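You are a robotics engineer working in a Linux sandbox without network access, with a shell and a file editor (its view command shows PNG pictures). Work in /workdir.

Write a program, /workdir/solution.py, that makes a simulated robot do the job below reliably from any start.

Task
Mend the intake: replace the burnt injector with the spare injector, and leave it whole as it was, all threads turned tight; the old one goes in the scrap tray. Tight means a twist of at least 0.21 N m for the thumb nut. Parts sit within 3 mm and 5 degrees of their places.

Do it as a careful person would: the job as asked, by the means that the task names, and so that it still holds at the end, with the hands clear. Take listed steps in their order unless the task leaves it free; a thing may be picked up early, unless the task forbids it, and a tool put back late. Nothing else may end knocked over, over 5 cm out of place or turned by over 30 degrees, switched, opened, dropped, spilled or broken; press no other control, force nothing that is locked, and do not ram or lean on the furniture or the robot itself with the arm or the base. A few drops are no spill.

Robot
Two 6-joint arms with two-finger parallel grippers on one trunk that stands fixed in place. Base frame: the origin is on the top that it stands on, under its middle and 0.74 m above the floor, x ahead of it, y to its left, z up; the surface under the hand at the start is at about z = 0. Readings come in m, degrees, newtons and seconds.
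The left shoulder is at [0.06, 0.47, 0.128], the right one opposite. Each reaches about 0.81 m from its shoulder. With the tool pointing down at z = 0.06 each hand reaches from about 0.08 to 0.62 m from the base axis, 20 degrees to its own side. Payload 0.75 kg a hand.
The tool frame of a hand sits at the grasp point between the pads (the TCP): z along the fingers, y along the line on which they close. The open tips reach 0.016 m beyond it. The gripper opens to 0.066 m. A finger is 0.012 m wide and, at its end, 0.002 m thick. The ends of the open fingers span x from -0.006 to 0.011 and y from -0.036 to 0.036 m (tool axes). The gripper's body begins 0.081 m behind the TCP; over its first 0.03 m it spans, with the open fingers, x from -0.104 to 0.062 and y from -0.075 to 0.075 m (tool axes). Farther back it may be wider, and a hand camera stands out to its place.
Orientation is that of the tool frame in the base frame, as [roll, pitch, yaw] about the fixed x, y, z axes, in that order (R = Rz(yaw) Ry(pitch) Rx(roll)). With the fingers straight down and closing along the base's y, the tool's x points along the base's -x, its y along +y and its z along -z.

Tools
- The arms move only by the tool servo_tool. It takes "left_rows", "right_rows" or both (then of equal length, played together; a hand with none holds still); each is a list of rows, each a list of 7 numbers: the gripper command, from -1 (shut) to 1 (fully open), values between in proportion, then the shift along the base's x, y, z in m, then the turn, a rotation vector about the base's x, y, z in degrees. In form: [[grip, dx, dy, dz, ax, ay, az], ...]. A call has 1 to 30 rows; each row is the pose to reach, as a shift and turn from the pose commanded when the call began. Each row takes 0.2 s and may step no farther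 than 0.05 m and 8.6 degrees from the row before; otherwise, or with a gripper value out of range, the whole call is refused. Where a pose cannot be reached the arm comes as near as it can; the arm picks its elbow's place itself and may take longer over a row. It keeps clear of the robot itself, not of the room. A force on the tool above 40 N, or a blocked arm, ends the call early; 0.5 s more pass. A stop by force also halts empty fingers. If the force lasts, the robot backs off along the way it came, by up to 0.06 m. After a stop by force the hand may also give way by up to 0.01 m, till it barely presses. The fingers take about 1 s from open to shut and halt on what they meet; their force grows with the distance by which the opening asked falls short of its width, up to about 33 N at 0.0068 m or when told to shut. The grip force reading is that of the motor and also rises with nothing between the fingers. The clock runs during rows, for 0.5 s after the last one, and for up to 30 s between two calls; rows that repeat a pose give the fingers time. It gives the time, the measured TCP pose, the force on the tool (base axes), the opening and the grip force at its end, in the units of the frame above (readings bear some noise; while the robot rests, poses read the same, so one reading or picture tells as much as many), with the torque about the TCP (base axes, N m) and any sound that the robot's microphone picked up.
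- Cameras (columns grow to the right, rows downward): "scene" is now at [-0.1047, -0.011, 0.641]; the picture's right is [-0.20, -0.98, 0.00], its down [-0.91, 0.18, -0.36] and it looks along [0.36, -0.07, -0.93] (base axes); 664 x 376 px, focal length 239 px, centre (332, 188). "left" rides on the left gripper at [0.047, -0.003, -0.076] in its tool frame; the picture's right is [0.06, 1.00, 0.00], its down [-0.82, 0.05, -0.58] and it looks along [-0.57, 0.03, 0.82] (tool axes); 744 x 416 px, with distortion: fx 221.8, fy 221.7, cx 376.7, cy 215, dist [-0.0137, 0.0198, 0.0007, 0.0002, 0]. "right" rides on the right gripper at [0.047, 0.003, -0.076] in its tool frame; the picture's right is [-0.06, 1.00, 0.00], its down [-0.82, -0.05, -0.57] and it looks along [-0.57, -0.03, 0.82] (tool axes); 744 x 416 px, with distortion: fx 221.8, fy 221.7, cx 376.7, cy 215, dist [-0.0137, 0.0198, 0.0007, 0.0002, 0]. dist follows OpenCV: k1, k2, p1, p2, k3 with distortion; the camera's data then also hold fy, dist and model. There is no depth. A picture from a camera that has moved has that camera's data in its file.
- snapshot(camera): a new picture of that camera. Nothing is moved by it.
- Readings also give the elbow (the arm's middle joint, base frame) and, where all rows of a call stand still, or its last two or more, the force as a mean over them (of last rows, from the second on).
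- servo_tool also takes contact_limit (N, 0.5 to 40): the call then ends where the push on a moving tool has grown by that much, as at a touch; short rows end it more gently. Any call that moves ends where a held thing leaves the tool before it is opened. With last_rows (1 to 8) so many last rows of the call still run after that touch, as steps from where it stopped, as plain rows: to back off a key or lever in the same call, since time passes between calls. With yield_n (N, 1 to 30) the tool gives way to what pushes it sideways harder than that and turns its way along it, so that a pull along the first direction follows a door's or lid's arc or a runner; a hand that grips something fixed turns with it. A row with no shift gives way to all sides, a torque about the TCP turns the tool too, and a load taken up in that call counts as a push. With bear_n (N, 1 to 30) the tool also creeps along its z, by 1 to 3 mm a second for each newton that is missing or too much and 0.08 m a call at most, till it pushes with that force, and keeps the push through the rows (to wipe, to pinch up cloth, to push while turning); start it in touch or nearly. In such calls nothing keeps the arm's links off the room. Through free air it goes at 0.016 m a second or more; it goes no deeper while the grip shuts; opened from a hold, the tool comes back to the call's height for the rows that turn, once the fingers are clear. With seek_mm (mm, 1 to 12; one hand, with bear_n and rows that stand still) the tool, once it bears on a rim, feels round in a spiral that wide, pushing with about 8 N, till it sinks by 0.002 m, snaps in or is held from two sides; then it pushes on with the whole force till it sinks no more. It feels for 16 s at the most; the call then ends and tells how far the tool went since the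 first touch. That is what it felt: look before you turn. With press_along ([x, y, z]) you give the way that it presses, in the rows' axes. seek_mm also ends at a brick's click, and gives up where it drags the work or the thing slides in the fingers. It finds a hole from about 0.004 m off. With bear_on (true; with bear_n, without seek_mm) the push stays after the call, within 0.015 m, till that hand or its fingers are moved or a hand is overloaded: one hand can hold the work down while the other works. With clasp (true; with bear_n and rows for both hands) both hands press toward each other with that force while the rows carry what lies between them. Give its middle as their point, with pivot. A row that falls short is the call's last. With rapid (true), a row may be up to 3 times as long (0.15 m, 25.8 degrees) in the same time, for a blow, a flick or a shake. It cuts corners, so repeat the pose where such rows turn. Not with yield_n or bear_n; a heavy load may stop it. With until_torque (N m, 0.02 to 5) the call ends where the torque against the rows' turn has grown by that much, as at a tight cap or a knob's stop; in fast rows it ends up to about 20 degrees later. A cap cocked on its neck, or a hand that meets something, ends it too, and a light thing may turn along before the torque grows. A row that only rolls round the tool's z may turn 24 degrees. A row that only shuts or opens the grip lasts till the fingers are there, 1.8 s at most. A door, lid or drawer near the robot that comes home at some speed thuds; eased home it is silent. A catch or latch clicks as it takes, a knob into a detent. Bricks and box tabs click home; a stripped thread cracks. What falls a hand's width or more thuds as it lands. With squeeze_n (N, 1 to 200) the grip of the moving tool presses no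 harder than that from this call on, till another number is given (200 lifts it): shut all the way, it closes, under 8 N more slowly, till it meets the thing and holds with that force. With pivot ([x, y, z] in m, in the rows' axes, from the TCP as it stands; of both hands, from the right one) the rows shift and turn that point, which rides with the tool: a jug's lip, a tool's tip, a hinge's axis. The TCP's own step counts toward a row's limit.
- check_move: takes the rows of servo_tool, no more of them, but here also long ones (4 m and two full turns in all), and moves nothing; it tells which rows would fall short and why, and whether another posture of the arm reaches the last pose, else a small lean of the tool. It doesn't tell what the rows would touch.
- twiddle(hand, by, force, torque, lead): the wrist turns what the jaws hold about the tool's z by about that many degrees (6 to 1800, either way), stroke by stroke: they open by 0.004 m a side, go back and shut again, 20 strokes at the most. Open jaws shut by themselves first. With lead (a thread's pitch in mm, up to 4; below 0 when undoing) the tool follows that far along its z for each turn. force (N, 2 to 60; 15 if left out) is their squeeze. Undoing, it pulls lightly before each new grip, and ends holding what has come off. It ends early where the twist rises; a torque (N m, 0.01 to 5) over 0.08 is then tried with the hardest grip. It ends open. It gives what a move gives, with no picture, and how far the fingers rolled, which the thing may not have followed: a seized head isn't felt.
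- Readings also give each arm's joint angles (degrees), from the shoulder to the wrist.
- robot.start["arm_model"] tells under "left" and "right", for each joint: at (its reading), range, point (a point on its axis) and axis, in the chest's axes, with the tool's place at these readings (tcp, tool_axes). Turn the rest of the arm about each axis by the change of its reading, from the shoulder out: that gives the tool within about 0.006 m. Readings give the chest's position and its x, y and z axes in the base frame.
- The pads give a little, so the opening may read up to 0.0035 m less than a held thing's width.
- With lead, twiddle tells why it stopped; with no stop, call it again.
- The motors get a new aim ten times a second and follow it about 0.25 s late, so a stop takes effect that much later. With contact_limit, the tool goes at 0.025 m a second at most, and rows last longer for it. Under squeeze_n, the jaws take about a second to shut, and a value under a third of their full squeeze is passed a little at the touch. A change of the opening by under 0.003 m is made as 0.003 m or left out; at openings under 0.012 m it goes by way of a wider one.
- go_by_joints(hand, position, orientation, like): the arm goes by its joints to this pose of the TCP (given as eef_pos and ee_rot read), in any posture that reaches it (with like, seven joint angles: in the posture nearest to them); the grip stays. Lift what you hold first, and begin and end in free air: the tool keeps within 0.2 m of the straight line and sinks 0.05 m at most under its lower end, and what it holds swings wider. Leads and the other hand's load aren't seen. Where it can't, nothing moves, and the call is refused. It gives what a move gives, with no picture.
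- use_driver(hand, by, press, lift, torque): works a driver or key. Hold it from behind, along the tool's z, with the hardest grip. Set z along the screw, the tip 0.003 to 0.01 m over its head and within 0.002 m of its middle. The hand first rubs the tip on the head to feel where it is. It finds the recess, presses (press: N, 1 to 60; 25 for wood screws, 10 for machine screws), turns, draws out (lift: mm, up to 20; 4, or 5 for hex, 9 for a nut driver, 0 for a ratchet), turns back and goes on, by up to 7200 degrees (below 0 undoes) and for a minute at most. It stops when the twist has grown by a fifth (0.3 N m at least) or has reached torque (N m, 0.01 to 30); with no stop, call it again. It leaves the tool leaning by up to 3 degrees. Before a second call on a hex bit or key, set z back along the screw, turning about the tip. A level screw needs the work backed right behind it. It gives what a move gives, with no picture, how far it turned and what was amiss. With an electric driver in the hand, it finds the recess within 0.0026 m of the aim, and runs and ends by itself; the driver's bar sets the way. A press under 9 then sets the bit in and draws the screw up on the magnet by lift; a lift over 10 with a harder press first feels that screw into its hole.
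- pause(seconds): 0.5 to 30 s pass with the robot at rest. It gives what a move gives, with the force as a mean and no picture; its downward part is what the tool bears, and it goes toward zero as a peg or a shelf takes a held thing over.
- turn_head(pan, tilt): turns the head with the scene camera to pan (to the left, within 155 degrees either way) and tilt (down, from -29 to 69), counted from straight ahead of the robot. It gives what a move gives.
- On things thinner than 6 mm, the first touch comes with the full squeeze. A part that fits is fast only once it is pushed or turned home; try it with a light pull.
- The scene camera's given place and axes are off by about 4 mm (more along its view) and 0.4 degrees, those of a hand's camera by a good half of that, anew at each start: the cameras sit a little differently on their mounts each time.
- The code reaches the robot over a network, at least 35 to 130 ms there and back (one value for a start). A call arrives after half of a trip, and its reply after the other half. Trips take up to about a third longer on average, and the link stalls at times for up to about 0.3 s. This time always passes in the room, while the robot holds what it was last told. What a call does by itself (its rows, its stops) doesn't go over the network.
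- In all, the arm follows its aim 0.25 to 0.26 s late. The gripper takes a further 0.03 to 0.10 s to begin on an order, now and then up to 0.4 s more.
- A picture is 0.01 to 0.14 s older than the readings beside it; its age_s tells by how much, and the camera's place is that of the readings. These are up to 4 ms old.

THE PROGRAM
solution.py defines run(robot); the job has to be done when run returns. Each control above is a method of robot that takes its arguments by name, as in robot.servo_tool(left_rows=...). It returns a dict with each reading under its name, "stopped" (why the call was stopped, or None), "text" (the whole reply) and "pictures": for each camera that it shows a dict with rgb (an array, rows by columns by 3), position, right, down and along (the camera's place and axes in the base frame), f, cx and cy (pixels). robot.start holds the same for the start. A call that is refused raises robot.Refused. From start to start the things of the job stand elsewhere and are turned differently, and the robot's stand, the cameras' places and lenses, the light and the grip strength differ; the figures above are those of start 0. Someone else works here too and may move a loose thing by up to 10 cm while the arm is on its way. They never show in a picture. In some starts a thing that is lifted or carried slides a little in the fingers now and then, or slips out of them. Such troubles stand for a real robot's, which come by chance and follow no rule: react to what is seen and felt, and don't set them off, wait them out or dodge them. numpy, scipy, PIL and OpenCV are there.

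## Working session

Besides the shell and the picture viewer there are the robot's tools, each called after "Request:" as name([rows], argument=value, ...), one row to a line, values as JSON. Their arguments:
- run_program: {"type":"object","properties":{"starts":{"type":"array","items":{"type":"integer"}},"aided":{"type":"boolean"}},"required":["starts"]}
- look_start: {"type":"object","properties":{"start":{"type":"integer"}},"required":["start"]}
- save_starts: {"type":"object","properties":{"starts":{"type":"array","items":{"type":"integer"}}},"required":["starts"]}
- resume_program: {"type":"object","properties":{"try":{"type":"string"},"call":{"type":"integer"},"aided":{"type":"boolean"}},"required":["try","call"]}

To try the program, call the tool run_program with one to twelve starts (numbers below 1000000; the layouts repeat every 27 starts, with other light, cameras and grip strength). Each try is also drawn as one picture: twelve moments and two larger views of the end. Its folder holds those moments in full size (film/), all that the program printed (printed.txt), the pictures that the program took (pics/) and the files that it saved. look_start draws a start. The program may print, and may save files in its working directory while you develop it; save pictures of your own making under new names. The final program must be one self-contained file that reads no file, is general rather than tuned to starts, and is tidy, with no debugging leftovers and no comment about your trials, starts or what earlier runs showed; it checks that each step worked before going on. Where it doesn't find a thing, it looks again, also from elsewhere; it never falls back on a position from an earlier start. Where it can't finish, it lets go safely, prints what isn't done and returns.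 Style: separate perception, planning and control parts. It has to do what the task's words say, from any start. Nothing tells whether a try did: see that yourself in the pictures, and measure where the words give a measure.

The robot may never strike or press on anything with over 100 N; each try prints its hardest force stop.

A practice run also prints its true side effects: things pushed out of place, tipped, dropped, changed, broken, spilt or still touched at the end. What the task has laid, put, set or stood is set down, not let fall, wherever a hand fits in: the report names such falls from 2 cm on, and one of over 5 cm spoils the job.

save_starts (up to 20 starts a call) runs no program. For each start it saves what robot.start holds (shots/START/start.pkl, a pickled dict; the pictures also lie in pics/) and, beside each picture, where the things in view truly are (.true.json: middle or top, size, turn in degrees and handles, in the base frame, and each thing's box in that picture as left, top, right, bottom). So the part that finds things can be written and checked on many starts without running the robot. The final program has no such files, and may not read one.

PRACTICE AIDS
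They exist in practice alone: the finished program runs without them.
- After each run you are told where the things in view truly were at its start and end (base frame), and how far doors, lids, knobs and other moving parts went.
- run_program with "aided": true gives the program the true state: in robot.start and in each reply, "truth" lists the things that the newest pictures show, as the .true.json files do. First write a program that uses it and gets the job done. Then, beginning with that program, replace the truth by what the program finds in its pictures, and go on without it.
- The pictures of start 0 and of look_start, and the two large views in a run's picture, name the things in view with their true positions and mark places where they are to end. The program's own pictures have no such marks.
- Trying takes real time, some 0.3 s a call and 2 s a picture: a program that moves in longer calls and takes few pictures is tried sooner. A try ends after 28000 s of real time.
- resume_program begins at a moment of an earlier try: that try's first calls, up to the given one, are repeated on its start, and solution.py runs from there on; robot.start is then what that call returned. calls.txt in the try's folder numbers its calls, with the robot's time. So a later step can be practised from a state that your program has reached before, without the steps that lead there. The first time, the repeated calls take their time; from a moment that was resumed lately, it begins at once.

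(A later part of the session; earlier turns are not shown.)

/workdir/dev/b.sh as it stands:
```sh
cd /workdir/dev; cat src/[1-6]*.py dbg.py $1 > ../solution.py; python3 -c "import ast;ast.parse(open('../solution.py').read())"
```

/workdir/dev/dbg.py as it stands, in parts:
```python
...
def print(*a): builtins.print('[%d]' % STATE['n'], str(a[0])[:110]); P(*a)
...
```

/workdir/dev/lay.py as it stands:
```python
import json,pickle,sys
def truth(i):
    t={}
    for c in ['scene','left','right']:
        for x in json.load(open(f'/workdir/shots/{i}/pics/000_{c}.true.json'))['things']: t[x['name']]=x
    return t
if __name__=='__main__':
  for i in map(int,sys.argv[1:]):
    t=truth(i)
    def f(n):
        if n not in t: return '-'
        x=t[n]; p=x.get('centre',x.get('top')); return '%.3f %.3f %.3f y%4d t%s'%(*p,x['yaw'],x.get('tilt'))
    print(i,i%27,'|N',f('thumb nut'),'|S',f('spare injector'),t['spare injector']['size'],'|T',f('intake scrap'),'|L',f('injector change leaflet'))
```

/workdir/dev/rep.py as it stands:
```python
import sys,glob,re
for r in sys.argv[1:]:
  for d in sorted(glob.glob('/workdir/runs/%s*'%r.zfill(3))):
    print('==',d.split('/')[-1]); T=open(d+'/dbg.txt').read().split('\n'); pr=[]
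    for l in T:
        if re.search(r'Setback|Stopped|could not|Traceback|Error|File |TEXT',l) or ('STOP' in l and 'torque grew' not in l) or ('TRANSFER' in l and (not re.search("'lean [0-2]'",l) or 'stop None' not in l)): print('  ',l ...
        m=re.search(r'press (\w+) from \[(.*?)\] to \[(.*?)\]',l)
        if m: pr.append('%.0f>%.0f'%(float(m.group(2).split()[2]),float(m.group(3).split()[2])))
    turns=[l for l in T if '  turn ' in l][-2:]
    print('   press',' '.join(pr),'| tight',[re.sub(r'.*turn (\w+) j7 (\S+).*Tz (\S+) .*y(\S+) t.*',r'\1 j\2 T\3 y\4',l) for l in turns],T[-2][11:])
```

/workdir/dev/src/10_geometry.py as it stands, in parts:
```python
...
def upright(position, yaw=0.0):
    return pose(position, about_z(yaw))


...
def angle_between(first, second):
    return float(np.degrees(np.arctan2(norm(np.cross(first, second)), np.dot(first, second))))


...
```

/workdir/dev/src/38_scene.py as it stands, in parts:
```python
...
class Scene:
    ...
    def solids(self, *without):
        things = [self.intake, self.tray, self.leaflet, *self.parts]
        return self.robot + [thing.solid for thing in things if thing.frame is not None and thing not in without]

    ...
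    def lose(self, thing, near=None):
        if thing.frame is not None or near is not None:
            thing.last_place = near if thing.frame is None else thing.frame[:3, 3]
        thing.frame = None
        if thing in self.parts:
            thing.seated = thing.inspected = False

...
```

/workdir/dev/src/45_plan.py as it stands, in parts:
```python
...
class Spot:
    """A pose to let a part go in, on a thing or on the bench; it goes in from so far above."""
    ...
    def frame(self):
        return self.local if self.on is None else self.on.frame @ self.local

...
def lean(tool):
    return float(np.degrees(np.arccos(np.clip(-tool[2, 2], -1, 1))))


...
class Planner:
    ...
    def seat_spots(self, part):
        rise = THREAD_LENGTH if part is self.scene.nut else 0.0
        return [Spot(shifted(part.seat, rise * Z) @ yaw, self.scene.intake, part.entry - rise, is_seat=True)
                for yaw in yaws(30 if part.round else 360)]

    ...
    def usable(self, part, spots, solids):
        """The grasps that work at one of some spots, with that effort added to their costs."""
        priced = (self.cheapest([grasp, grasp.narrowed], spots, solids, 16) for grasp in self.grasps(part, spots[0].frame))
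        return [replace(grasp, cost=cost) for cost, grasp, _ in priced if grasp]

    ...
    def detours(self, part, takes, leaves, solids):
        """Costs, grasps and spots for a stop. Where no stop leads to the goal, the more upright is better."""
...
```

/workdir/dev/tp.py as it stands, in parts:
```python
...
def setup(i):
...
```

```bash
cat /tmp/d2.txt
```

```text
12 rest 3 [-126.   27.   31.] y58 t180 room -0
    thumb nut       right w15 lean 30 yaw -152 -> [ -20. -200.   31.] y0 t180 lean 30 STOP routes NOROUTE NOROUTE 17.3s
    thumb nut       right w15 lean  0 yaw -180 -> [  20. -160.   31.] y0 t180 lean  0 STOP routes 3/88 3/65 14.1s
    thumb nut       right w15 lean  0 yaw  180 -> [  20. -160.   31.] y0 t180 lean  0 STOP routes 3/88 3/65 18.7s
    thumb nut       right w15 lean  0 yaw  180 -> [  20. -160.   31.] y0 t180 lean  0 STOP routes 3/88 3/65 16.0s
    thumb nut       right w15 lean  0 yaw  180 -> [  20. -160.   31.] y0 t180 lean  0 STOP routes 3/88 3/65 14.7s
    ENDLESS
7 rest 1 [  53. -164.    7.] y-129 t73 room -0
    thumb nut       right w28 lean 13 yaw  -39 -> [120.  14. 134.] y-150 t0 lean 60  routes 3/369 3/187 13.1s
1 rest 0 [ 54. 127.   0.] y-77 t0 room -1
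    thumb nut       left  w28 lean  0 yaw  133 -> [120.  14. 134.] y-60 t0 lean  0  routes 3/369 3/195 2.1s
18 rest 1 [ 14. 145.   7.] y29 t73 room -0
    thumb nut       left  w28 lean 17 yaw  119 -> [ 220. -120.    7.] y0 t73 lean 17 STOP routes 3/369 3/269 14.6s
    thumb nut       right w28 lean 13 yaw   90 -> [120.  14. 134.] y-120 t0 lean 60  routes 3/369 3/187 14.8s
5 rest 1 [413.   9.   7.] y152 t73 room -0
    thumb nut       left  w28 lean 13 yaw   62 -> [ 380. -114.  134.] y-0 t0 lean 60  routes 3/369 3/192 9.7s
24 rest 1 [218. -17.   7.] y-29 t73 room -0
    thumb nut       right w15 lean 17 yaw   61 -> [ 260. -240.   14.] y45 t90 lean  0 STOP routes 3/369 3/52 10.1s
    thumb nut       right w28 lean 30 yaw  -45 -> [120. -86. 134.] y-90 t0 lean 60  routes 3/90 3/192 11.2s
18 rest 0 [-73.  36.   0.] y88 t0 room -0
    thumb nut       left  w28 lean 45 yaw  148 -> [120.  14. 134.] y-30 t0 lean 45  routes 5/369 NOROUTE 13.5s
17 rest 3 [ 145. -162.   35.] y23 t180 room -0
    thumb nut       left  w15 lean 30 yaw  143 -> [340. 360.  31.] y-135 t180 lean 30 STOP routes 3/369 3/250 11.9s
    thumb nut       left  w15 lean  0 yaw   45 -> [300. 320.  31.] y45 t180 lean  0 STOP routes 3/88 3/65 11.9s
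    thumb nut       left  w15 lean  0 yaw   75 -> [300. 320.  31.] y0 t180 lean  0 STOP routes 3/88 3/65 11.1s
    thumb nut       left  w15 lean  0 yaw   90 -> [300. 320.  31.] y0 t180 lean  0 STOP routes 3/88 3/65 15.2s
    thumb nut       left  w15 lean  0 yaw   90 -> [300. 320.  31.] y0 t180 lean  0 STOP routes 3/88 3/65 16.3s
    ENDLESS
22 rest 0 [ 208. -133.    0.] y114 t0 room -0
    thumb nut IMPOSSIBLE at [ 208. -133.    0.] y114 t0
10 rest 1 [ -4. 237.   7.] y38 t73 room -0
    thumb nut       left  w15 lean 17 yaw  -52 -> [140. -80.   7.] y45 t73 lean 17 STOP routes 3/369 3/241 9.3s
    thumb nut       right w28 lean 28 yaw  135 -> [ 30. 136. 134.] y-150 t0 lean 45  routes 3/369 3/190 8.6s
9 rest 1 [ 35. 162.   7.] y-68 t73 room -0
    thumb nut       left  w28 lean 28 yaw -158 -> [120.  14. 134.] y-60 t0 lean 45  routes NOROUTE NOROUTE 16.2s
17 rest 3 [278. 100.  31.] y-1 t180 room -0
    thumb nut       left  w15 lean  0 yaw  179 -> [300. 320.  31.] y45 t180 lean  0 STOP routes 3/369 3/103 12.8s
    thumb nut       left  w15 lean  0 yaw   75 -> [300. 320.  31.] y0 t180 lean  0 STOP routes 3/88 3/65 10.6s
    thumb nut       left  w15 lean  0 yaw   90 -> [300. 320.  31.] y0 t180 lean  0 STOP routes 3/88 3/65 12.2s
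    thumb nut       left  w15 lean  0 yaw   90 -> [300. 320.  31.] y0 t180 lean  0 STOP routes 3/88 3/65 10.4s
    thumb nut       left  w15 lean  0 yaw   90 -> [300. 320.  31.] y0 t180 lean  0 STOP routes 3/88 3/65 13.7s
    ENDLESS
22 rest 0 [  52. -104.    0.] y33 t0 room -8
    spare injector  right w12 lean  0 yaw   33 -> [120. -50.  66.] y0 t0 lean  0  routes 3/369 3/189 1.3s
9 rest 0 [157. -22.  12.] y54 t0 room -8
    spare injector  left  w12 lean  0 yaw   -6 -> [120.  50.  66.] y0 t0 lean  0  routes 3/369 3/226 1.5s
15 rest 2 [ 77. -53.  10.] y-132 t90 room -8
    spare injector  right w12 lean 30 yaw  138 -> [ 300. -400.    0.] y90 t0 lean 60 STOP routes 3/369 3/163 2.3s
    spare injector  right w20 lean  0 yaw   90 -> [120.  50.  66.] y0 t0 lean  0  routes 3/112 3/165 0.8s
11 rest 2 [173. -81.  10.] y170 t90 room -8
    spare injector IMPOSSIBLE at [173. -81.  10.] y170 t90
24 rest 0 [137.  90.   0.] y-54 t0 room -8
    spare injector  left  w20 lean  0 yaw  -54 -> [120. -50.  66.] y0 t0 lean  0  routes 3/369 3/165 2.3s
16 rest 1 [ -27. -105.   10.] y-139 t90 room -8
    spare injector IMPOSSIBLE at [ -27. -105.   10.] y-139 t90
24 rest 2 [ 89. 122.  10.] y36 t90 room -8
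    spare injector  left  w12 lean 30 yaw  -54 -> [120. 200.   4.] y45 t0 lean 60 STOP routes 3/369 3/138 4.2s
    spare injector  left  w20 lean  0 yaw   45 -> [120. -50.  66.] y0 t0 lean  0  routes 3/116 3/165 2.1s
13 rest 0 [165. -84.   0.] y-37 t0 room -8
    spare injector  left  w20 lean 15 yaw  143 -> [ 30. 100.  66.] y180 t0 lean 15  routes 3/369 3/173 1.3s
8 rest 0 [ 204. -139.    0.] y176 t0 room -8
    spare injector  right w20 lean  0 yaw  176 -> [120.   0.  66.] y0 t0 lean  0  routes 3/369 3/199 1.3s
12 rest 0 [-43. -65.   0.] y-160 t0 room -8
    spare injector  right w12 lean 30 yaw -100 -> [ 100. -120.    0.] y-45 t0 lean 30 STOP routes 3/369 5/369 4.6s
    spare injector  right w20 lean  0 yaw  -45 -> [120.  50.  66.] y0 t0 lean  0  routes 3/112 3/199 1.1s
18 rest 1 [ 2. 75. 10.] y161 t90 room -8
    spare injector  left  w12 lean  0 yaw   71 -> [300. 440.  10.] y90 t90 lean  0 STOP routes 3/369 3/291 2.5s
    spare injector  left  w12 lean 30 yaw   -0 -> [ 20. 200.   0.] y-90 t0 lean 60 STOP routes 3/66 5/369 3.0s
    spare injector  left  w20 lean  0 yaw  -90 -> [120.  50.  66.] y0 t0 lean  0  routes 3/114 3/165 1.0s
26 rest 0 [ 86. 102.  12.] y-14 t0 room -8
    spare injector  left  w20 lean  0 yaw  -14 -> [120.  50.  66.] y0 t0 lean  0  routes 3/369 3/165 1.3s
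```

```bash
cd /workdir/dev; sh b.sh
```

```text
(no output)
```

Request:
run_program(starts=[23,14,15,16,17,18,19,20,21,22,24,25], aided=true)

```text
start 23: the program ran to its end; ended at 535 s after 362 calls; force stops 0; side effects: none; picture: runs/025_start23/film.png
truly, at the start (base frame, m): spare injector middle [0.168, 0.196, 0.009], turned 47.0 degrees; fuel cap middle [0.12, 0.095, 0.133], turned -90.0 degrees; thumb nut middle [0.12, 0.064, 0.143], turned -90.0 degrees; burnt injector middle [0.113, 0.1, 0.1], turned -90.0 degrees; intake scrap top [0.044, -0.171, 0.004], turned -55.0 degrees
truly, at the end (base frame, m): spare injector middle [0.113, 0.1, 0.1], turned -90.0 degrees; fuel cap middle [0.12, 0.095, 0.133], turned -89.0 degrees; thumb nut middle [0.12, 0.064, 0.143], turned -122.0 degrees; burnt injector middle [0.033, -0.146, 0.038], turned 155.0 degrees; intake scrap top [0.044, -0.171, 0.004], turned -55.0 degrees
[360] The intake is mended.

start 14: the program ran to its end; ended at 127 s after 75 calls; force stops 0; side effects: intake nut is still touched; picture: runs/025_start14/film.png
truly, at the start (base frame, m): spare injector middle [0.194, 0.153, 0.034], turned 132.0 degrees; fuel cap middle [0.12, -0.055, 0.133], turned -90.0 degrees; thumb nut middle [0.12, -0.086, 0.143], turned -90.0 degrees; burnt injector middle [0.113, -0.05, 0.1], turned -90.0 degrees; intake scrap top [0.077, -0.259, 0.004], turned -99.0 degrees; injector change leaflet middle [0.283, -0.149, 0.133], turned -90.0 degrees; scrap tray middle [0.077, -0.259, 0.023], turned -99.0 degrees
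truly, at the end (base frame, m): spare injector middle [0.194, 0.153, 0.034], turned 132.0 degrees; fuel cap middle [0.12, -0.055, 0.133], turned -90.0 degrees; thumb nut middle [0.12, -0.086, 0.184], turned -17.0 degrees; burnt injector middle [0.113, -0.05, 0.1], turned -90.0 degrees; intake scrap top [0.077, -0.259, 0.004], turned -99.0 degrees; injector change leaflet middle [0.283, -0.149, 0.133], turned -90.0 degrees; scrap tray middle [0.077, -0.259, 0.023], turned -99.0 degrees
[75] Stopped: there is no place for the thumb nut. Not done: set the thumb nut aside; take the fuel cap off; put th
[75] The hands could not be taken clear: there is no place for the thumb nut.

start 15: the program ran to its end; ended at 554 s after 400 calls; force stops 1, the hardest at 47 N; side effects: none; picture: runs/025_start15/film.png
truly, at the start (base frame, m): spare injector middle [0.156, 0.313, 0.034], turned -17.0 degrees; fuel cap middle [0.12, 0.045, 0.133], turned -90.0 degrees; thumb nut middle [0.12, 0.014, 0.143], turned -90.0 degrees; burnt injector middle [0.113, 0.05, 0.1], turned -90.0 degrees; intake scrap top [0.118, -0.26, 0.004], turned -116.0 degrees; injector change leaflet middle [0.416, 0.034, 0.133], turned -87.0 degrees; scrap tray middle [0.118, -0.26, 0.023], turned -116.0 degrees
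truly, at the end (base frame, m): spare injector middle [0.113, 0.05, 0.1], turned -90.0 degrees; fuel cap middle [0.12, 0.045, 0.133], turned -89.0 degrees; thumb nut middle [0.12, 0.014, 0.143], turned 89.0 degrees; burnt injector middle [0.114, -0.265, 0.038], turned -26.0 degrees; intake scrap top [0.118, -0.26, 0.004], turned -116.0 degrees; scrap tray middle [0.118, -0.26, 0.023], turned -116.0 degrees
[136] Setback while trying to set the thumb nut aside: stopped in row 1 (left hand): the force on the tool passed it
[398] The intake is mended.

start 16: the program ran to its end; ended at 437 s after 285 calls; force stops 0; side effects: none; picture: runs/025_start16/film.png
truly, at the start (base frame, m): spare injector middle [0.214, -0.027, 0.034], turned 116.0 degrees; fuel cap middle [0.12, -0.055, 0.133], turned -90.0 degrees; thumb nut middle [0.12, -0.086, 0.143], turned -90.0 degrees; burnt injector middle [0.113, -0.05, 0.1], turned -90.0 degrees; intake scrap top [0.02, -0.238, 0.004], turned -62.0 degrees
truly, at the end (base frame, m): spare injector middle [0.113, -0.05, 0.1], turned -90.0 degrees; fuel cap middle [0.12, -0.056, 0.133], turned -90.0 degrees; thumb nut middle [0.12, -0.086, 0.143], turned 95.0 degrees; burnt injector middle [0.023, -0.244, 0.038], turned 28.0 degrees; intake scrap top [0.02, -0.238, 0.004], turned -62.0 degrees
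[283] The intake is mended.

start 17: the program ran to its end; ended at 520 s after 364 calls; force stops 0; side effects: none; picture: runs/025_start17/film.png
truly, at the start (base frame, m): spare injector middle [0.201, 0.042, 0.034], turned -152.0 degrees; fuel cap middle [0.12, 0.045, 0.133], turned -90.0 degrees; thumb nut middle [0.12, 0.014, 0.143], turned -90.0 degrees; burnt injector middle [0.113, 0.05, 0.1], turned -90.0 degrees; intake scrap top [0.114, -0.141, 0.004], turned -80.0 degrees; injector change leaflet middle [0.385, -0.055, 0.133], turned -97.0 degrees; scrap tray middle [0.114, -0.141, 0.023], turned -80.0 degrees
truly, at the end (base frame, m): spare injector middle [0.113, 0.05, 0.1], turned -90.0 degrees; fuel cap middle [0.12, 0.045, 0.133], turned -90.0 degrees; thumb nut middle [0.12, 0.014, 0.143], turned -163.0 degrees; burnt injector middle [0.115, -0.146, 0.038], turned 11.0 degrees; intake scrap top [0.114, -0.141, 0.004], turned -80.0 degrees
[362] The intake is mended.

start 18: the program ran to its end; ended at 469 s after 309 calls; force stops 0; side effects: none; picture: runs/025_start18/film.png
truly, at the start (base frame, m): spare injector middle [0.009, 0.131, 0.034], turned -41.0 degrees; fuel cap middle [0.12, 0.045, 0.133], turned -90.0 degrees; thumb nut middle [0.12, 0.014, 0.143], turned -90.0 degrees; burnt injector middle [0.113, 0.05, 0.1], turned -90.0 degrees; intake scrap top [0.052, -0.163, 0.004], turned -91.0 degrees; injector change leaflet middle [0.357, 0.072, 0.133], turned -75.0 degrees
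truly, at the end (base frame, m): spare injector middle [0.113, 0.05, 0.1], turned -90.0 degrees; fuel cap middle [0.12, 0.044, 0.133], turned -90.0 degrees; thumb nut middle [0.12, 0.014, 0.143], turned -138.0 degrees; burnt injector middle [0.045, -0.161, 0.038], turned -121.0 degrees; intake scrap top [0.052, -0.163, 0.004], turned -91.0 degrees
[307] The intake is mended.

start 19: the program ran to its end; ended at 559 s after 382 calls; force stops 0; side effects: none; picture: runs/025_start19/film.png
truly, at the start (base frame, m): spare injector middle [0.147, 0.202, 0.034], turned -52.0 degrees; fuel cap middle [0.12, 0.045, 0.133], turned -90.0 degrees; thumb nut middle [0.12, 0.014, 0.143], turned -90.0 degrees; burnt injector middle [0.113, 0.05, 0.1], turned -90.0 degrees; intake scrap top [0.038, -0.206, 0.004], turned -121.0 degrees; injector change leaflet middle [0.389, 0.095, 0.133], turned -77.0 degrees; scrap tray middle [0.038, -0.206, 0.023], turned -121.0 degrees
truly, at the end (base frame, m): spare injector middle [0.113, 0.05, 0.1], turned -90.0 degrees; fuel cap middle [0.12, 0.045, 0.133], turned -90.0 degrees; thumb nut middle [0.12, 0.014, 0.143], turned 45.0 degrees; burnt injector middle [0.035, -0.213, 0.038], turned -32.0 degrees; intake scrap top [0.038, -0.206, 0.004], turned -121.0 degrees
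[380] The intake is mended.

start 20: the program ran to its end; ended at 488 s after 311 calls; force stops 0; side effects: none; picture: runs/025_start20/film.png
truly, at the start (base frame, m): spare injector middle [0.127, 0.135, 0.034], turned 69.0 degrees; fuel cap middle [0.12, 0.045, 0.133], turned -90.0 degrees; thumb nut middle [0.12, 0.014, 0.143], turned -90.0 degrees; burnt injector middle [0.113, 0.05, 0.1], turned -90.0 degrees; intake scrap top [0.109, -0.209, 0.004], turned -56.0 degrees; injector change leaflet middle [0.36, -0.014, 0.133], turned -89.0 degrees; scrap tray middle [0.109, -0.209, 0.023], turned -56.0 degrees
truly, at the end (base frame, m): spare injector middle [0.113, 0.05, 0.1], turned -90.0 degrees; fuel cap middle [0.12, 0.044, 0.133], turned -89.0 degrees; thumb nut middle [0.12, 0.014, 0.143], turned -20.0 degrees; burnt injector middle [0.112, -0.215, 0.038], turned 34.0 degrees; intake scrap top [0.109, -0.209, 0.004], turned -56.0 degrees
[309] The intake is mended.

start 21: the program ran to its end; ended at 482 s after 317 calls; force stops 0; side effects: none; picture: runs/025_start21/film.png
truly, at the start (base frame, m): spare injector middle [0.183, 0.142, 0.034], turned 173.0 degrees; fuel cap middle [0.12, 0.045, 0.133], turned -90.0 degrees; thumb nut middle [0.12, 0.014, 0.143], turned -90.0 degrees; burnt injector middle [0.113, 0.05, 0.1], turned -90.0 degrees; intake scrap top [0.036, -0.186, 0.004], turned -115.0 degrees; injector change leaflet middle [0.38, -0.079, 0.133], turned -75.0 degrees; scrap tray middle [0.036, -0.186, 0.023], turned -115.0 degrees
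truly, at the end (base frame, m): spare injector middle [0.113, 0.05, 0.1], turned -90.0 degrees; fuel cap middle [0.12, 0.044, 0.133], turned -90.0 degrees; thumb nut middle [0.12, 0.014, 0.143], turned 83.0 degrees; burnt injector middle [0.032, -0.192, 0.038], turned -24.0 degrees; intake scrap top [0.036, -0.186, 0.004], turned -115.0 degrees
[315] The intake is mended.

start 22: the program ran to its end; ended at 520 s after 312 calls; force stops 0; side effects: none; picture: runs/025_start22/film.png
truly, at the start (base frame, m): spare injector middle [0.017, 0.144, 0.034], turned 168.0 degrees; fuel cap middle [0.12, -0.055, 0.133], turned -90.0 degrees; thumb nut middle [0.12, -0.086, 0.143], turned -90.0 degrees; burnt injector middle [0.113, -0.05, 0.1], turned -90.0 degrees; intake scrap top [0.059, -0.241, 0.004], turned -63.0 degrees; scrap tray middle [0.059, -0.241, 0.023], turned -63.0 degrees; injector change leaflet middle [0.356, 0.026, 0.133], turned -104.0 degrees
truly, at the end (base frame, m): spare injector middle [0.113, -0.05, 0.1], turned -90.0 degrees; fuel cap middle [0.12, -0.055, 0.133], turned -91.0 degrees; thumb nut middle [0.12, -0.086, 0.143], turned 97.0 degrees; burnt injector middle [0.061, -0.247, 0.038], turned 28.0 degrees; intake scrap top [0.059, -0.241, 0.004], turned -63.0 degrees
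[310] The intake is mended.

start 24: the program ran to its end; ended at 502 s after 326 calls; force stops 0; side effects: none; picture: runs/025_start24/film.png
truly, at the start (base frame, m): spare injector middle [0.104, 0.109, 0.037], turned -109.0 degrees; fuel cap middle [0.12, -0.055, 0.133], turned -90.0 degrees; thumb nut middle [0.12, -0.086, 0.143], turned -90.0 degrees; burnt injector middle [0.113, -0.05, 0.1], turned -90.0 degrees; intake scrap top [0.023, -0.224, 0.004], turned -75.0 degrees; scrap tray middle [0.023, -0.224, 0.023], turned -75.0 degrees
truly, at the end (base frame, m): spare injector middle [0.113, -0.05, 0.1], turned -90.0 degrees; fuel cap middle [0.12, -0.055, 0.133], turned -90.0 degrees; thumb nut middle [0.12, -0.086, 0.143], turned 78.0 degrees; burnt injector middle [0.012, -0.243, 0.013], turned 3.0 degrees; intake scrap top [0.023, -0.224, 0.004], turned -75.0 degrees
[324] The intake is mended.

start 25: the program ran to its end; ended at 698 s after 419 calls; force stops 0; side effects: none; picture: runs/025_start25/film.png
truly, at the start (base frame, m): spare injector middle [-0.001, 0.251, 0.034], turned 164.0 degrees; fuel cap middle [0.12, 0.045, 0.133], turned -90.0 degrees; thumb nut middle [0.12, 0.014, 0.143], turned -90.0 degrees; burnt injector middle [0.113, 0.05, 0.1], turned -90.0 degrees; intake scrap top [0.173, -0.251, 0.004], turned -59.0 degrees; injector change leaflet middle [0.296, 0.114, 0.133], turned -87.0 degrees; scrap tray middle [0.173, -0.251, 0.023], turned -59.0 degrees
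truly, at the end (base frame, m): spare injector middle [0.113, 0.05, 0.1], turned -90.0 degrees; fuel cap middle [0.12, 0.045, 0.133], turned -90.0 degrees; thumb nut middle [0.017, 0.23, 0.016], turned -11.0 degrees; burnt injector middle [0.178, -0.257, 0.038], turned 31.0 degrees; intake scrap top [0.173, -0.251, 0.004], turned -59.0 degrees; scrap tray middle [0.173, -0.251, 0.023], turned -59.0 degrees
[78] Setback while trying to set the thumb nut aside: the part slipped out of the fingers.
[417] Stopped: could not fit the thumb nut. Not done: turn the thumb nut on tight.
```

```bash
cd /workdir/dev; python3 rep.py 25 | cut -c1-250
```

```text
== 025_start14
   [ 75  127] Stopped: there is no place for the thumb nut. Not done: set the thumb nut aside; take the fuel cap off; put the burnt injector in the tray;
   [ 75  127] The hands could not be taken clear: there is no place for the thumb nut.
   press  | tight ['False j-159 T-0.06 y23.0', 'False j-159 T-0.04 y-17.0'] cpu 19 s, looks 11
== 025_start15
   [136  182]   STOP stopped in row 1 (left hand): the force on the tool passed its limit at 47 N (the readings
   [136  182] Setback while trying to set the thumb nut aside: stopped in row 1 (left hand): the force on the tool passed its limit at 47 N (the readings
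   press 22>8 22>6 19>14 21>15 18>14 2>2 5>0 5>1 25>0 24>6 23>18 22>-0 12>-1 | tight ['True j-117 T-0.31 y90.0', 'True j-25 T-0.25 y89.0'] cpu 82 s, looks 67
== 025_start16
   press 4>-0 5>1 4>2 28>0 22>-0 11>-2 | tight ['True j100 T-0.26 y96.0', 'True j5 T0.0 y95.0'] cpu 71 s, looks 57
== 025_start17
   press 21>-0 5>0 5>2 28>-0 22>6 23>11 22>17 23>9 22>0 9>-2 | tight ['True j-104 T-0.21 y-153.0', 'True j-12 T-0.15 y-163.0'] cpu 78 s, looks 63
== 025_start18
   press 20>0 5>2 6>2 26>-0 22>-0 11>-2 | tight ['True j-108 T-0.31 y-137.0', 'True j-17 T-0.03 y-138.0'] cpu 73 s, looks 58
== 025_start19
   press 22>15 20>15 20>15 21>15 22>-0 4>-1 5>2 27>-0 22>14 22>13 22>16 24>18 22>-0 11>-2 | tight ['True j-101 T-0.32 y46.0', 'True j-12 T-0.15 y45.0'] cpu 84 s, looks 66
== 025_start20
   press 21>-1 6>0 5>1 27>0 22>-0 10>-2 | tight ['True j-111 T-0.23 y-19.0', 'True j-17 T-0.13 y-20.0'] cpu 75 s, looks 58
== 025_start21
   press 20>-1 4>2 4>2 26>0 22>17 23>0 12>-1 | tight ['True j-99 T-0.29 y83.0', 'True j-2 T-0.26 y82.0'] cpu 77 s, looks 60
== 025_start22
   press 5>2 5>1 4>1 26>1 22>-0 10>3 | tight ['True j100 T-0.08 y114.0', 'True j32 T-0.03 y97.0'] cpu 73 s, looks 60
== 025_start23
   [112  170] TRANSFER burnt injector ('left', 'lean 15', 'yaw -0', 0.0196, np.float64(2.2)) stop None 1.3s
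   [141  213] TRANSFER spare injector ('left', 'lean 0', 'yaw -44', 0.0145, np.float64(3.1)) stop [420.  360.    9.8] y90.0 t90.0 1.9s
   [162  246] TRANSFER spare injector ('left', 'lean 30', 'yaw -0', 0.0116, np.float64(6.2)) stop [460. 360.   0.] y0.0 t0.0 2.6s
   press 21>-1 6>0 4>0 5>5 5>4 27>-1 23>-0 12>-1 | tight ['False j-59 T0.5 y-122.0', 'True j-1 T-0.13 y-122.0'] cpu 80 s, looks 70
== 025_start24
   press 4>-1 4>0 4>3 27>-1 23>17 23>-1 11>-2 | tight ['True j119 T-0.18 y93.0', 'True j23 T-0.21 y78.0'] cpu 81 s, looks 62
== 025_start25
   [ 76  130]   STOP stopped in row 7 (left hand): the held thing left the tool; the commanded pose is now the
   [ 76  130]   TEXT ['heard: thud']
   [ 78  134] Setback while trying to set the thumb nut aside: the part slipped out of the fingers.
   [205  339] TRANSFER thumb nut ('left', 'lean 0', 'yaw 156', 0.015, np.float64(3.6)) stop [ 20.  240.   30.8] y0.0 t180.0 14.5s
   [228  388] TRANSFER thumb nut ('left', 'lean 0', 'yaw -30', 0.015, np.float64(3.0)) stop [ 20.  240.   30.8] y0.0 t180.0 12.1s
   [248  420] TRANSFER thumb nut ('left', 'lean 0', 'yaw -30', 0.015, np.float64(3.0)) stop [ 20.  240.   30.8] y0.0 t180.0 13.1s
   [272  458] TRANSFER thumb nut ('left', 'lean 0', 'yaw -30', 0.015, np.float64(3.0)) stop [ 20.  240.   30.8] y0.0 t180.0 13.9s
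   [292  493] TRANSFER thumb nut ('left', 'lean 0', 'yaw -30', 0.015, np.float64(3.0)) stop [ 20.  240.   30.8] y0.0 t180.0 13.0s
   [317  531] TRANSFER thumb nut ('left', 'lean 0', 'yaw -30', 0.015, np.float64(3.0)) stop [ 20.  240.   30.8] y0.0 t180.0 10.0s
   [338  562] TRANSFER thumb nut ('left', 'lean 0', 'yaw -30', 0.015, np.float64(3.0)) stop [ 20.  240.   30.8] y0.0 t180.0 9.4s
   [358  592] TRANSFER thumb nut ('left', 'lean 0', 'yaw -30', 0.015, np.float64(3.0)) stop [ 20.  240.   30.8] y0.0 t180.0 10.1s
   [378  623] TRANSFER thumb nut ('left', 'lean 0', 'yaw -0', 0.015, np.float64(3.0)) stop [ 20.  240.   30.8] y0.0 t180.0 10.4s
   [397  655] TRANSFER thumb nut ('left', 'lean 0', 'yaw 180', 0.015, np.float64(3.0)) stop [ 20.  240.   30.8] y0.0 t180.0 11.5s
   [417  690] Stopped: could not fit the thumb nut. Not done: turn the thumb nut on tight.
   press 3>1 4>1 28>-0 22>0 6>1 5>1 6>2 6>1 6>1 5>2 5>1 5>2 5>2 5>4 | tight ['False j159 T-0.09 y27.0', 'False j159 T-0.04 y-14.0'] cpu 221 s, looks 102
```

```bash
cd /workdir/runs; cut -c1-220 025_start14/dbg.txt | head -20; echo ...; cut -c1-220 025_start14/dbg.txt | tail -12; echo; cut -c1-220 025_start15/dbg.txt | sed -n '/free True/,/TRANSFER fuel/p' | head -50
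```

```text
[  4    5]   find#0 scrap tray True [  84.4 -258.3   -0. ] y81.4 t0.0 0.82/164 0.82/170 0.40/159 0.41/159 0.20/160 TRUE [  77. -259.    4.] y-99.0 tNone
[  4    5]   find#0 intake True [128.  -48.9   0.1] y-0.1 t0.0 0.65/555 0.23/508 0.20/497 0.23/369 0.22/617 
[  4    5]   find#0 leaflet True [ 292.6 -147.6    0.5] y-89.9 t0.0 0.78/230 0.78/232 0.78/234 0.39/237 0.38/239 
[  4    5]   find#0 spare injector True [198.8 149.7  -0. ] y33.4 t0.0 0.14/67 0.09/66 0.20/70 0.60/54 0.13/71 TRUE [194. 153.  34.] y132.0 t0
[  4    5] STROKES Strokes(hand='right', tight_end=np.int64(160), loose_end=np.int64(-160))
[  7   24]   look#1 0.68/733 True [10.3 -0.1  1.8] [-0.6 -0.6 -2.2]
[ 10   31]   look#2 0.67/555 True [0.9 0.7 0. ] [ 0.4  0.3 -0.2]
[ 10   31]   track thumb nut True [127.9 -84.8 128.4] y-0.1 t0.0 0.68/74 TRUE [120. -86. 143.] y-90.0 t0
[ 14   35]   look#3 0.70/555 True [-0.   0.   0.1] [0.1 0.1 0. ]
[ 14   35]   track thumb nut True [127.9 -84.9 128.2] y-0.1 t0.0 0.79/75 TRUE [120. -86. 143.] y-90.0 t0
[ 16   37]   look#4 0.64/531 True [-0.2  0.2  0.3] [-0.1  0.   0.1]
[ 16   37]   track thumb nut True [128.  -84.9 128.3] y-0.1 t0.0 0.74/76 TRUE [120. -86. 143.] y-90.0 t0
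[ 17   39]   shut True 26.4 32.8 [127.9 -85.4 159.3]
[ 19   44]   turn False j7 -159 rise 1.1 F [ 0.  -1.8  2.5] Tz -0.09 TRUE [120. -86. 144.] y-134.0 t0
[ 23   49]   look#5 0.63/535 True [0.2 0.1 0.2] [0. 0. 0.]
[ 26   53]   shut True 26.7 33.1 [128.  -84.6 164.9]
[ 28   57]   turn False j7 -159 rise 2.0 F [-2.8 -5.6  1.7] Tz -0.12 TRUE [120. -86. 145.] y-174.0 t0
[ 32   62]   look#6 0.65/541 True [-0.2 -0.  -0. ] [-0.   0.1 -0.1]
[ 35   66]   shut True 26.7 33.3 [127.7 -84.8 165. ]
[ 37   70]   turn False j7 -159 rise 2.9 F [ 0.4 -3.6 -0.6] Tz -0.08 TRUE [120. -86. 146.] y146.0 t0
...
[ 60  105]   shut True 26.7 32.8 [128.2 -85.7 166.7]
[ 62  109]   turn False j7 -159 rise 5.5 F [ 0.4  4.  -0.9] Tz -0.06 TRUE [120. -86. 149.] y23.0 t0
[ 64  111]   free False
[ 68  117]   look#10 0.65/528 True [ 0.1 -0.4  0.1] [-0.1  0.  -0. ]
[ 71  120]   shut True 26.1 33.1 [127.9 -84.7 167.6]
[ 73  124]   turn False j7 -159 rise 6.4 F [-0.3 -2.8  0.1] Tz -0.04 TRUE [120. -86. 150.] y-17.0 t0
[ 74  125]   free True
[ 75  127] SPOT None None None None
[ 75  127] Stopped: there is no place for the thumb nut. Not done: set the thumb nut aside; take the fuel cap off; put the burnt injector in the tray; fit the spare injector and the fuel cap; turn the thumb nut on tight.
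[ 75  127] SPOT None None None None
[ 75  127] The hands could not be taken clear: there is no place for the thumb nut.
[ 75  127] cpu 19 s, looks 11

[ 78  126]   free True
[ 79  128] SPOT [119.3 236.    3.9] y-89.9 t0.0 0.016 lean 0 False
[ 81  135]   look#11 0.65/643 True [-4.3  1.9 -1.9] [-0.1  0.1  0. ]
[ 81  135]   inhand True 0.67/79 0.68/80 [ 0.6  0.  -0.2] [-0.  0.  0.] [113.7 239.7  38.4] y-89.5 t0.2 TRUE [115. 244.  55.] y-178.0 t0
[ 83  137]   look#12 0.62/541 True [-0.   0.   0.2] [-0.1 -0.1 -0. ]
[ 83  137]   inhand True 0.69/79 0.71/76 [ 0.2  0.  -0.1] [ 0.   0.1 -0. ] [121.  236.8  24.8] y-90.2 t0.2 TRUE [122. 241.  41.] y-179.0 t1
[ 92  144]   press True from [ 0.7 -0.6 21.8] to [ 0.2 -3.3  8.2] F [-3.9  1.5 18.3]
[ 94  146]   look#13 0.61/541 True [-0.3 -0.1  0.2] [-0. -0.  0.]
[ 94  146]   inhand True 0.40/82 0.52/87 [ 3.  -0.  -0.5] [-0.   8.   2.1] [119.1 238.2  25.8] y-92.1 t7.8 TRUE [120. 241.  42.] y-178.0 t9
[102  153]   press True from [-0.5 -0.1 22. ] to [ 0.5 -2.6  5.8] F [-3.2  5.8 23.8]
[104  154]   look#14 0.60/572 True [ 0.1  0.1 -0.2] [0.1 0.2 0. ]
[104  154]   inhand True 0.42/90 0.65/91 [ 2.4 -0.  -0.1] [-0.4  8.3 -3.2] [118.7 237.3  25.6] y-86.7 t8.2 TRUE [120. 240.  43.] y-176.0 t5
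[110  160]   press True from [-0.1  2.5 19.3] to [ 1.1 -3.4 14.2] F [-2.9 11.7 29.1]
[112  161]   look#15 0.59/618 True [-0.   0.1  0.1] [ 0.1  0.2 -0.1]
[112  161]   inhand True 0.56/97 0.61/97 [ 1.6  0.1 -0.9] [-0.6  4.  -2.2] [120.4 236.7  24.1] y-87.6 t4.1 TRUE [121. 241.  41.] y-178.0 t1
[118  167]   press True from [ 0.3 -0.4 21.2] to [-0.1 -3.8 14.7] F [-2.5  6.9 22.2]
[120  168]   look#16 0.56/579 True [ 0.   0.2 -0.1] [ 0.2  0.1 -0. ]
[120  168]   inhand True 0.53/100 0.57/99 [ 1.5  0.  -0.8] [-0.1  3.6 -0.4] [119.2 238.2  25.1] y-89.6 t3.8 TRUE [120. 242.  42.] y180.0 t1
[126  173]   press True from [ 1.1  2.3 18.5] to [-1.  -2.8 14.5] F [-3.2  4.1 18.8]
[128  174]   look#17 0.55/549 True [-0.3 -0.   0. ] [-0.   0.1 -0.1]
[128  174]   inhand True 0.44/105 0.53/103 [ 2.3 -0.1 -1.6] [-0.2  6.1 -0.6] [116.7 239.9  26.5] y-89.7 t5.7 TRUE [117. 243.  43.] y180.0 t3
[136  182]   STOP stopped in row 1 (left hand): the force on the tool passed its limit at 47 N (the readings
[136  182] Setback while trying to set the thumb nut aside: stopped in row 1 (left hand): the force on the tool passed its limit at 47 N (the readings are from after the stop); the commanded pose is now the measured one.
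[136  182] SPOT [ 220. -120.    0.] y-90.0 t0.0 0.0 lean 30 False
[139  188]   look#18 0.00/0 False [0. 0. 0.] [0. 0. 0.]
[139  188]   inhand True 0.44/110 0.54/112 [ 2.1 -0.3 -2.5] [-2.9  6.4 -5.4] [ 216.  -112.3   10.1] y-83.7 t7.9 TRUE [ 215. -110.   24.] y-179.0 t6
[141  189]   look#19 0.00/0 False [0. 0. 0.] [0. 0. 0.]
[141  189]   inhand True 0.44/113 0.44/112 [-0.  -0.2 -0.1] [ 0.2 -0.2  0. ] [ 220.6 -119.7    2. ] y-90.3 t0.2 TRUE [ 220. -115.   16.] y174.0 t2
[145  193]   press True from [0.  0.5 1.6] to [ 0.4 -1.2  1.7] F [-2.4  8.3  5. ]
[149  197]   look#20 0.00/0 False [0. 0. 0.] [0. 0. 0.]
[149  197]   track thumb nut True [ 220.2 -121.1    1.4] y-90.0 t0.0 0.71/106 TRUE [ 219. -117.   16.] y174.0 t0
[149  197] TRANSFER fuel cap ('left', 'lean 0', 'yaw -90', 0.022, np.float64(0.0)) stop None 0.6s
```

```bash
cd /workdir/dev; grep -h -B3 "isn't where" ../runs/02*/dbg.txt | cut -c1-200 | head -40; cat > /tmp/a.py <<'EOF'
import sys; sys.path.insert(0,'/workdir/dev')
from tp import *
import collections
m=setup(17); sc,pl=m.scene,m.planner
for part,k in ((sc.nut,3),(sc.cap,4),(sc.cap,3)):
    sc.lose(part); part.frame=upright((.30,.32,0),20)@part.rests[k]; solids=sc.solids(part)
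    takes=pl.usable(part,[Spot(part.frame,entry=part.entry)],solids)
    print(part.name,collections.Counter((g.width,round(lean(part.frame@g.frame))) for g in takes))
    leaves=pl.usable(part,pl.seat_spots(part),solids)
    best={}
    for c,g,s in pl.detours(part,takes,leaves,solids):
        kk=(round(angle_between(s.frame[:3,2],Z)),s.tumbles_to is not None)
        if c<best.get(kk,(999,))[0]: best[kk]=(c,lean(part.frame@g.frame),lean(s.frame@g.frame),g.width)
    print(best); sc.lose(part)
EOF
python3 /tmp/a.py
```

```text
[239  330] TRANSFER fuel cap ('left', 'lean 30', 'yaw -90', 0.022, np.float64(3.4)) stop None 2.2s
[243  344]   look#47 0.40/263 0.41/261 True [-0.2  0.1 -0.6] [0.1 0.1 0. ]
[243  344]   track fuel cap False [-100.8  119.    -0.3] y179.9 t0.0 0.10/197 0.33/77 TRUE [-92.  60.  12.] y93.0 t0
[245  348] Setback while trying to fit the fuel cap: the fuel cap isn't where it was.
thumb nut Counter({(0.015, 0): 22, (0.015, 30): 16, (0.015, 45): 11})
{(180, False): (np.float64(118.99976966620322), 0.0, 0.0, 0.015)}
fuel cap Counter({(0.022, 15): 4, (0.022, 0): 4, (0.022, 30): 3})
{(155, False): (np.float64(119.21242118684705), 15.000000000000018, 10.00000000000005, 0.022), (180, False): (np.float64(117.99976966620322), 0.0, 0.0, 0.022)}
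fuel cap Counter({(0.022, 25): 4, (0.022, 10): 2, (0.022, 20): 2, (0.022, 5): 2, (0.0086, 15): 2, (0.0086, 28): 2, (0.0086, 42): 2, (0.022, 35): 1, (0.0086, 25): 1, (0.0086, 5): 1, (0.0086, 38): 1, (0.0086, 29): 1})
{(155, False): (np.float64(117.50916246740509), 5.000000000000064, 5.000000000000064, 0.022), (180, False): (np.float64(120.54065023820372), 10.00000000000005, 15.000000000000018, 0.022), (110, True): (np.float64(111.97253126025086), 41.69019846806737, 31.608330582256002, 0.0086)}
```

```bash
cd /workdir/runs; cut -c1-220 025_start25/dbg.txt | sed -n '/free True/,/TRANSFER fuel/p' | head -30;  cut -c1-220 025_start24/dbg.txt | sed -n '/TRANSFER burnt/,/TRANSFER spare/p' | tail -12
```

```text
[ 74  125]   free True
[ 75  127] SPOT [124.8 249.1   4. ] y-0.2 t0.0 0.016 lean 0 False
[ 76  130]   STOP stopped in row 7 (left hand): the held thing left the tool; the commanded pose is now the 
[ 76  130]   TEXT ['heard: thud']
[ 78  134] Setback while trying to set the thumb nut aside: the part slipped out of the fingers.
[ 79  134]   look#11 0.63/708 True [ 0.2 -1.1  1. ] [-0.3  0.6 -0. ]
[ 79  134]   track thumb nut True [165.9 182.3  30.8] y-120.9 t180.0 0.82/79 TRUE [161. 173.  16.] y164.0 t180
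[ 79  134]   find#11 thumb nut True [165.9 182.3  30.8] y-120.9 t180.0 0.77/79 0.80/78 0.78/79 0.80/77 0.80/78 0.82/79 TRUE [161. 173.  16.] y164.0 t180
[ 83  140]   look#12 0.62/381 True [ 1.2 -0.1 -0.2] [-0.1 -0.1  0.4]
[ 83  140]   track thumb nut True [165.2 182.7  31. ] y-173.7 t180.0 0.74/96 TRUE [161. 173.  16.] y164.0 t180
[ 83  140]   find#12 thumb nut True [165.2 182.7  31. ] y-173.7 t180.0 0.71/100 0.70/101 0.70/101 0.72/99 0.71/96 0.74/96 TRUE [161. 173.  16.] y164.0 t180
[ 83  140] TRANSFER fuel cap ('left', 'lean 0', 'yaw -90', 0.022, np.float64(0.0)) stop None 0.5s
[131  204]   look#26 0.51/49 False [0. 0. 0.] [0. 0. 0.]
[131  204]   track burnt injector True [   1.1 -204.8   12.2] y-176.2 t90.0 0.36/142 0.45/156 TRUE [  12. -243.   13.] y3.0 t90
[131  204]   find#26 burnt injector True [   1.1 -204.8   12.2] y-176.2 t90.0 0.35/150 0.15/109 0.13/132 0.23/162 0.27/163 0.36/142 0.45/156 TRUE [  12. -243.   13.] y3.0 t90
[135  220]   look#27 0.64/644 True [-3.6  3.  -0.1] [-1.2  1.6  0.8]
[137  223]   look#28 0.64/770 True [ 0.7  0.4 -0.4] [-0.1 -0.3  0.2]
[137  223]   find#28 spare injector False [122.4 152.9  12.5] y160.8 t89.8 0.23/158 0.23/137 0.21/138 0.22/145 0.23/178 TRUE [104. 109.  37.] y-109.0 t0
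[139  230]   look#29 0.70/525 True [-1.  -1.2  0.5] [-0.1  0.1  0. ]
[139  230]   find#29 spare injector False [122.4 152.9  12.5] y160.8 t89.8 0.27/138 0.32/122 0.22/136 0.31/137 0.21/159 TRUE [104. 109.  37.] y-109.0 t0
[142  240]   look#30 0.58/640 True [ 1.1 -0.7  0.2] [-0.1 -0.6  0.1]
[142  240]   track spare injector True [111.8 110.4   3.2] y-17.6 t0.0 0.63/117 TRUE [104. 109.  37.] y-109.0 t0
[142  240]   find#30 spare injector True [111.8 110.4   3.2] y-17.6 t0.0 0.62/121 0.26/148 0.17/194 0.20/141 0.20/140 0.63/117 TRUE [104. 109.  37.] y-109.0 t0
[142  240] TRANSFER spare injector ('left', 'lean 0', 'yaw -18', 0.0196, np.float64(0.0)) stop None 2.1s
```

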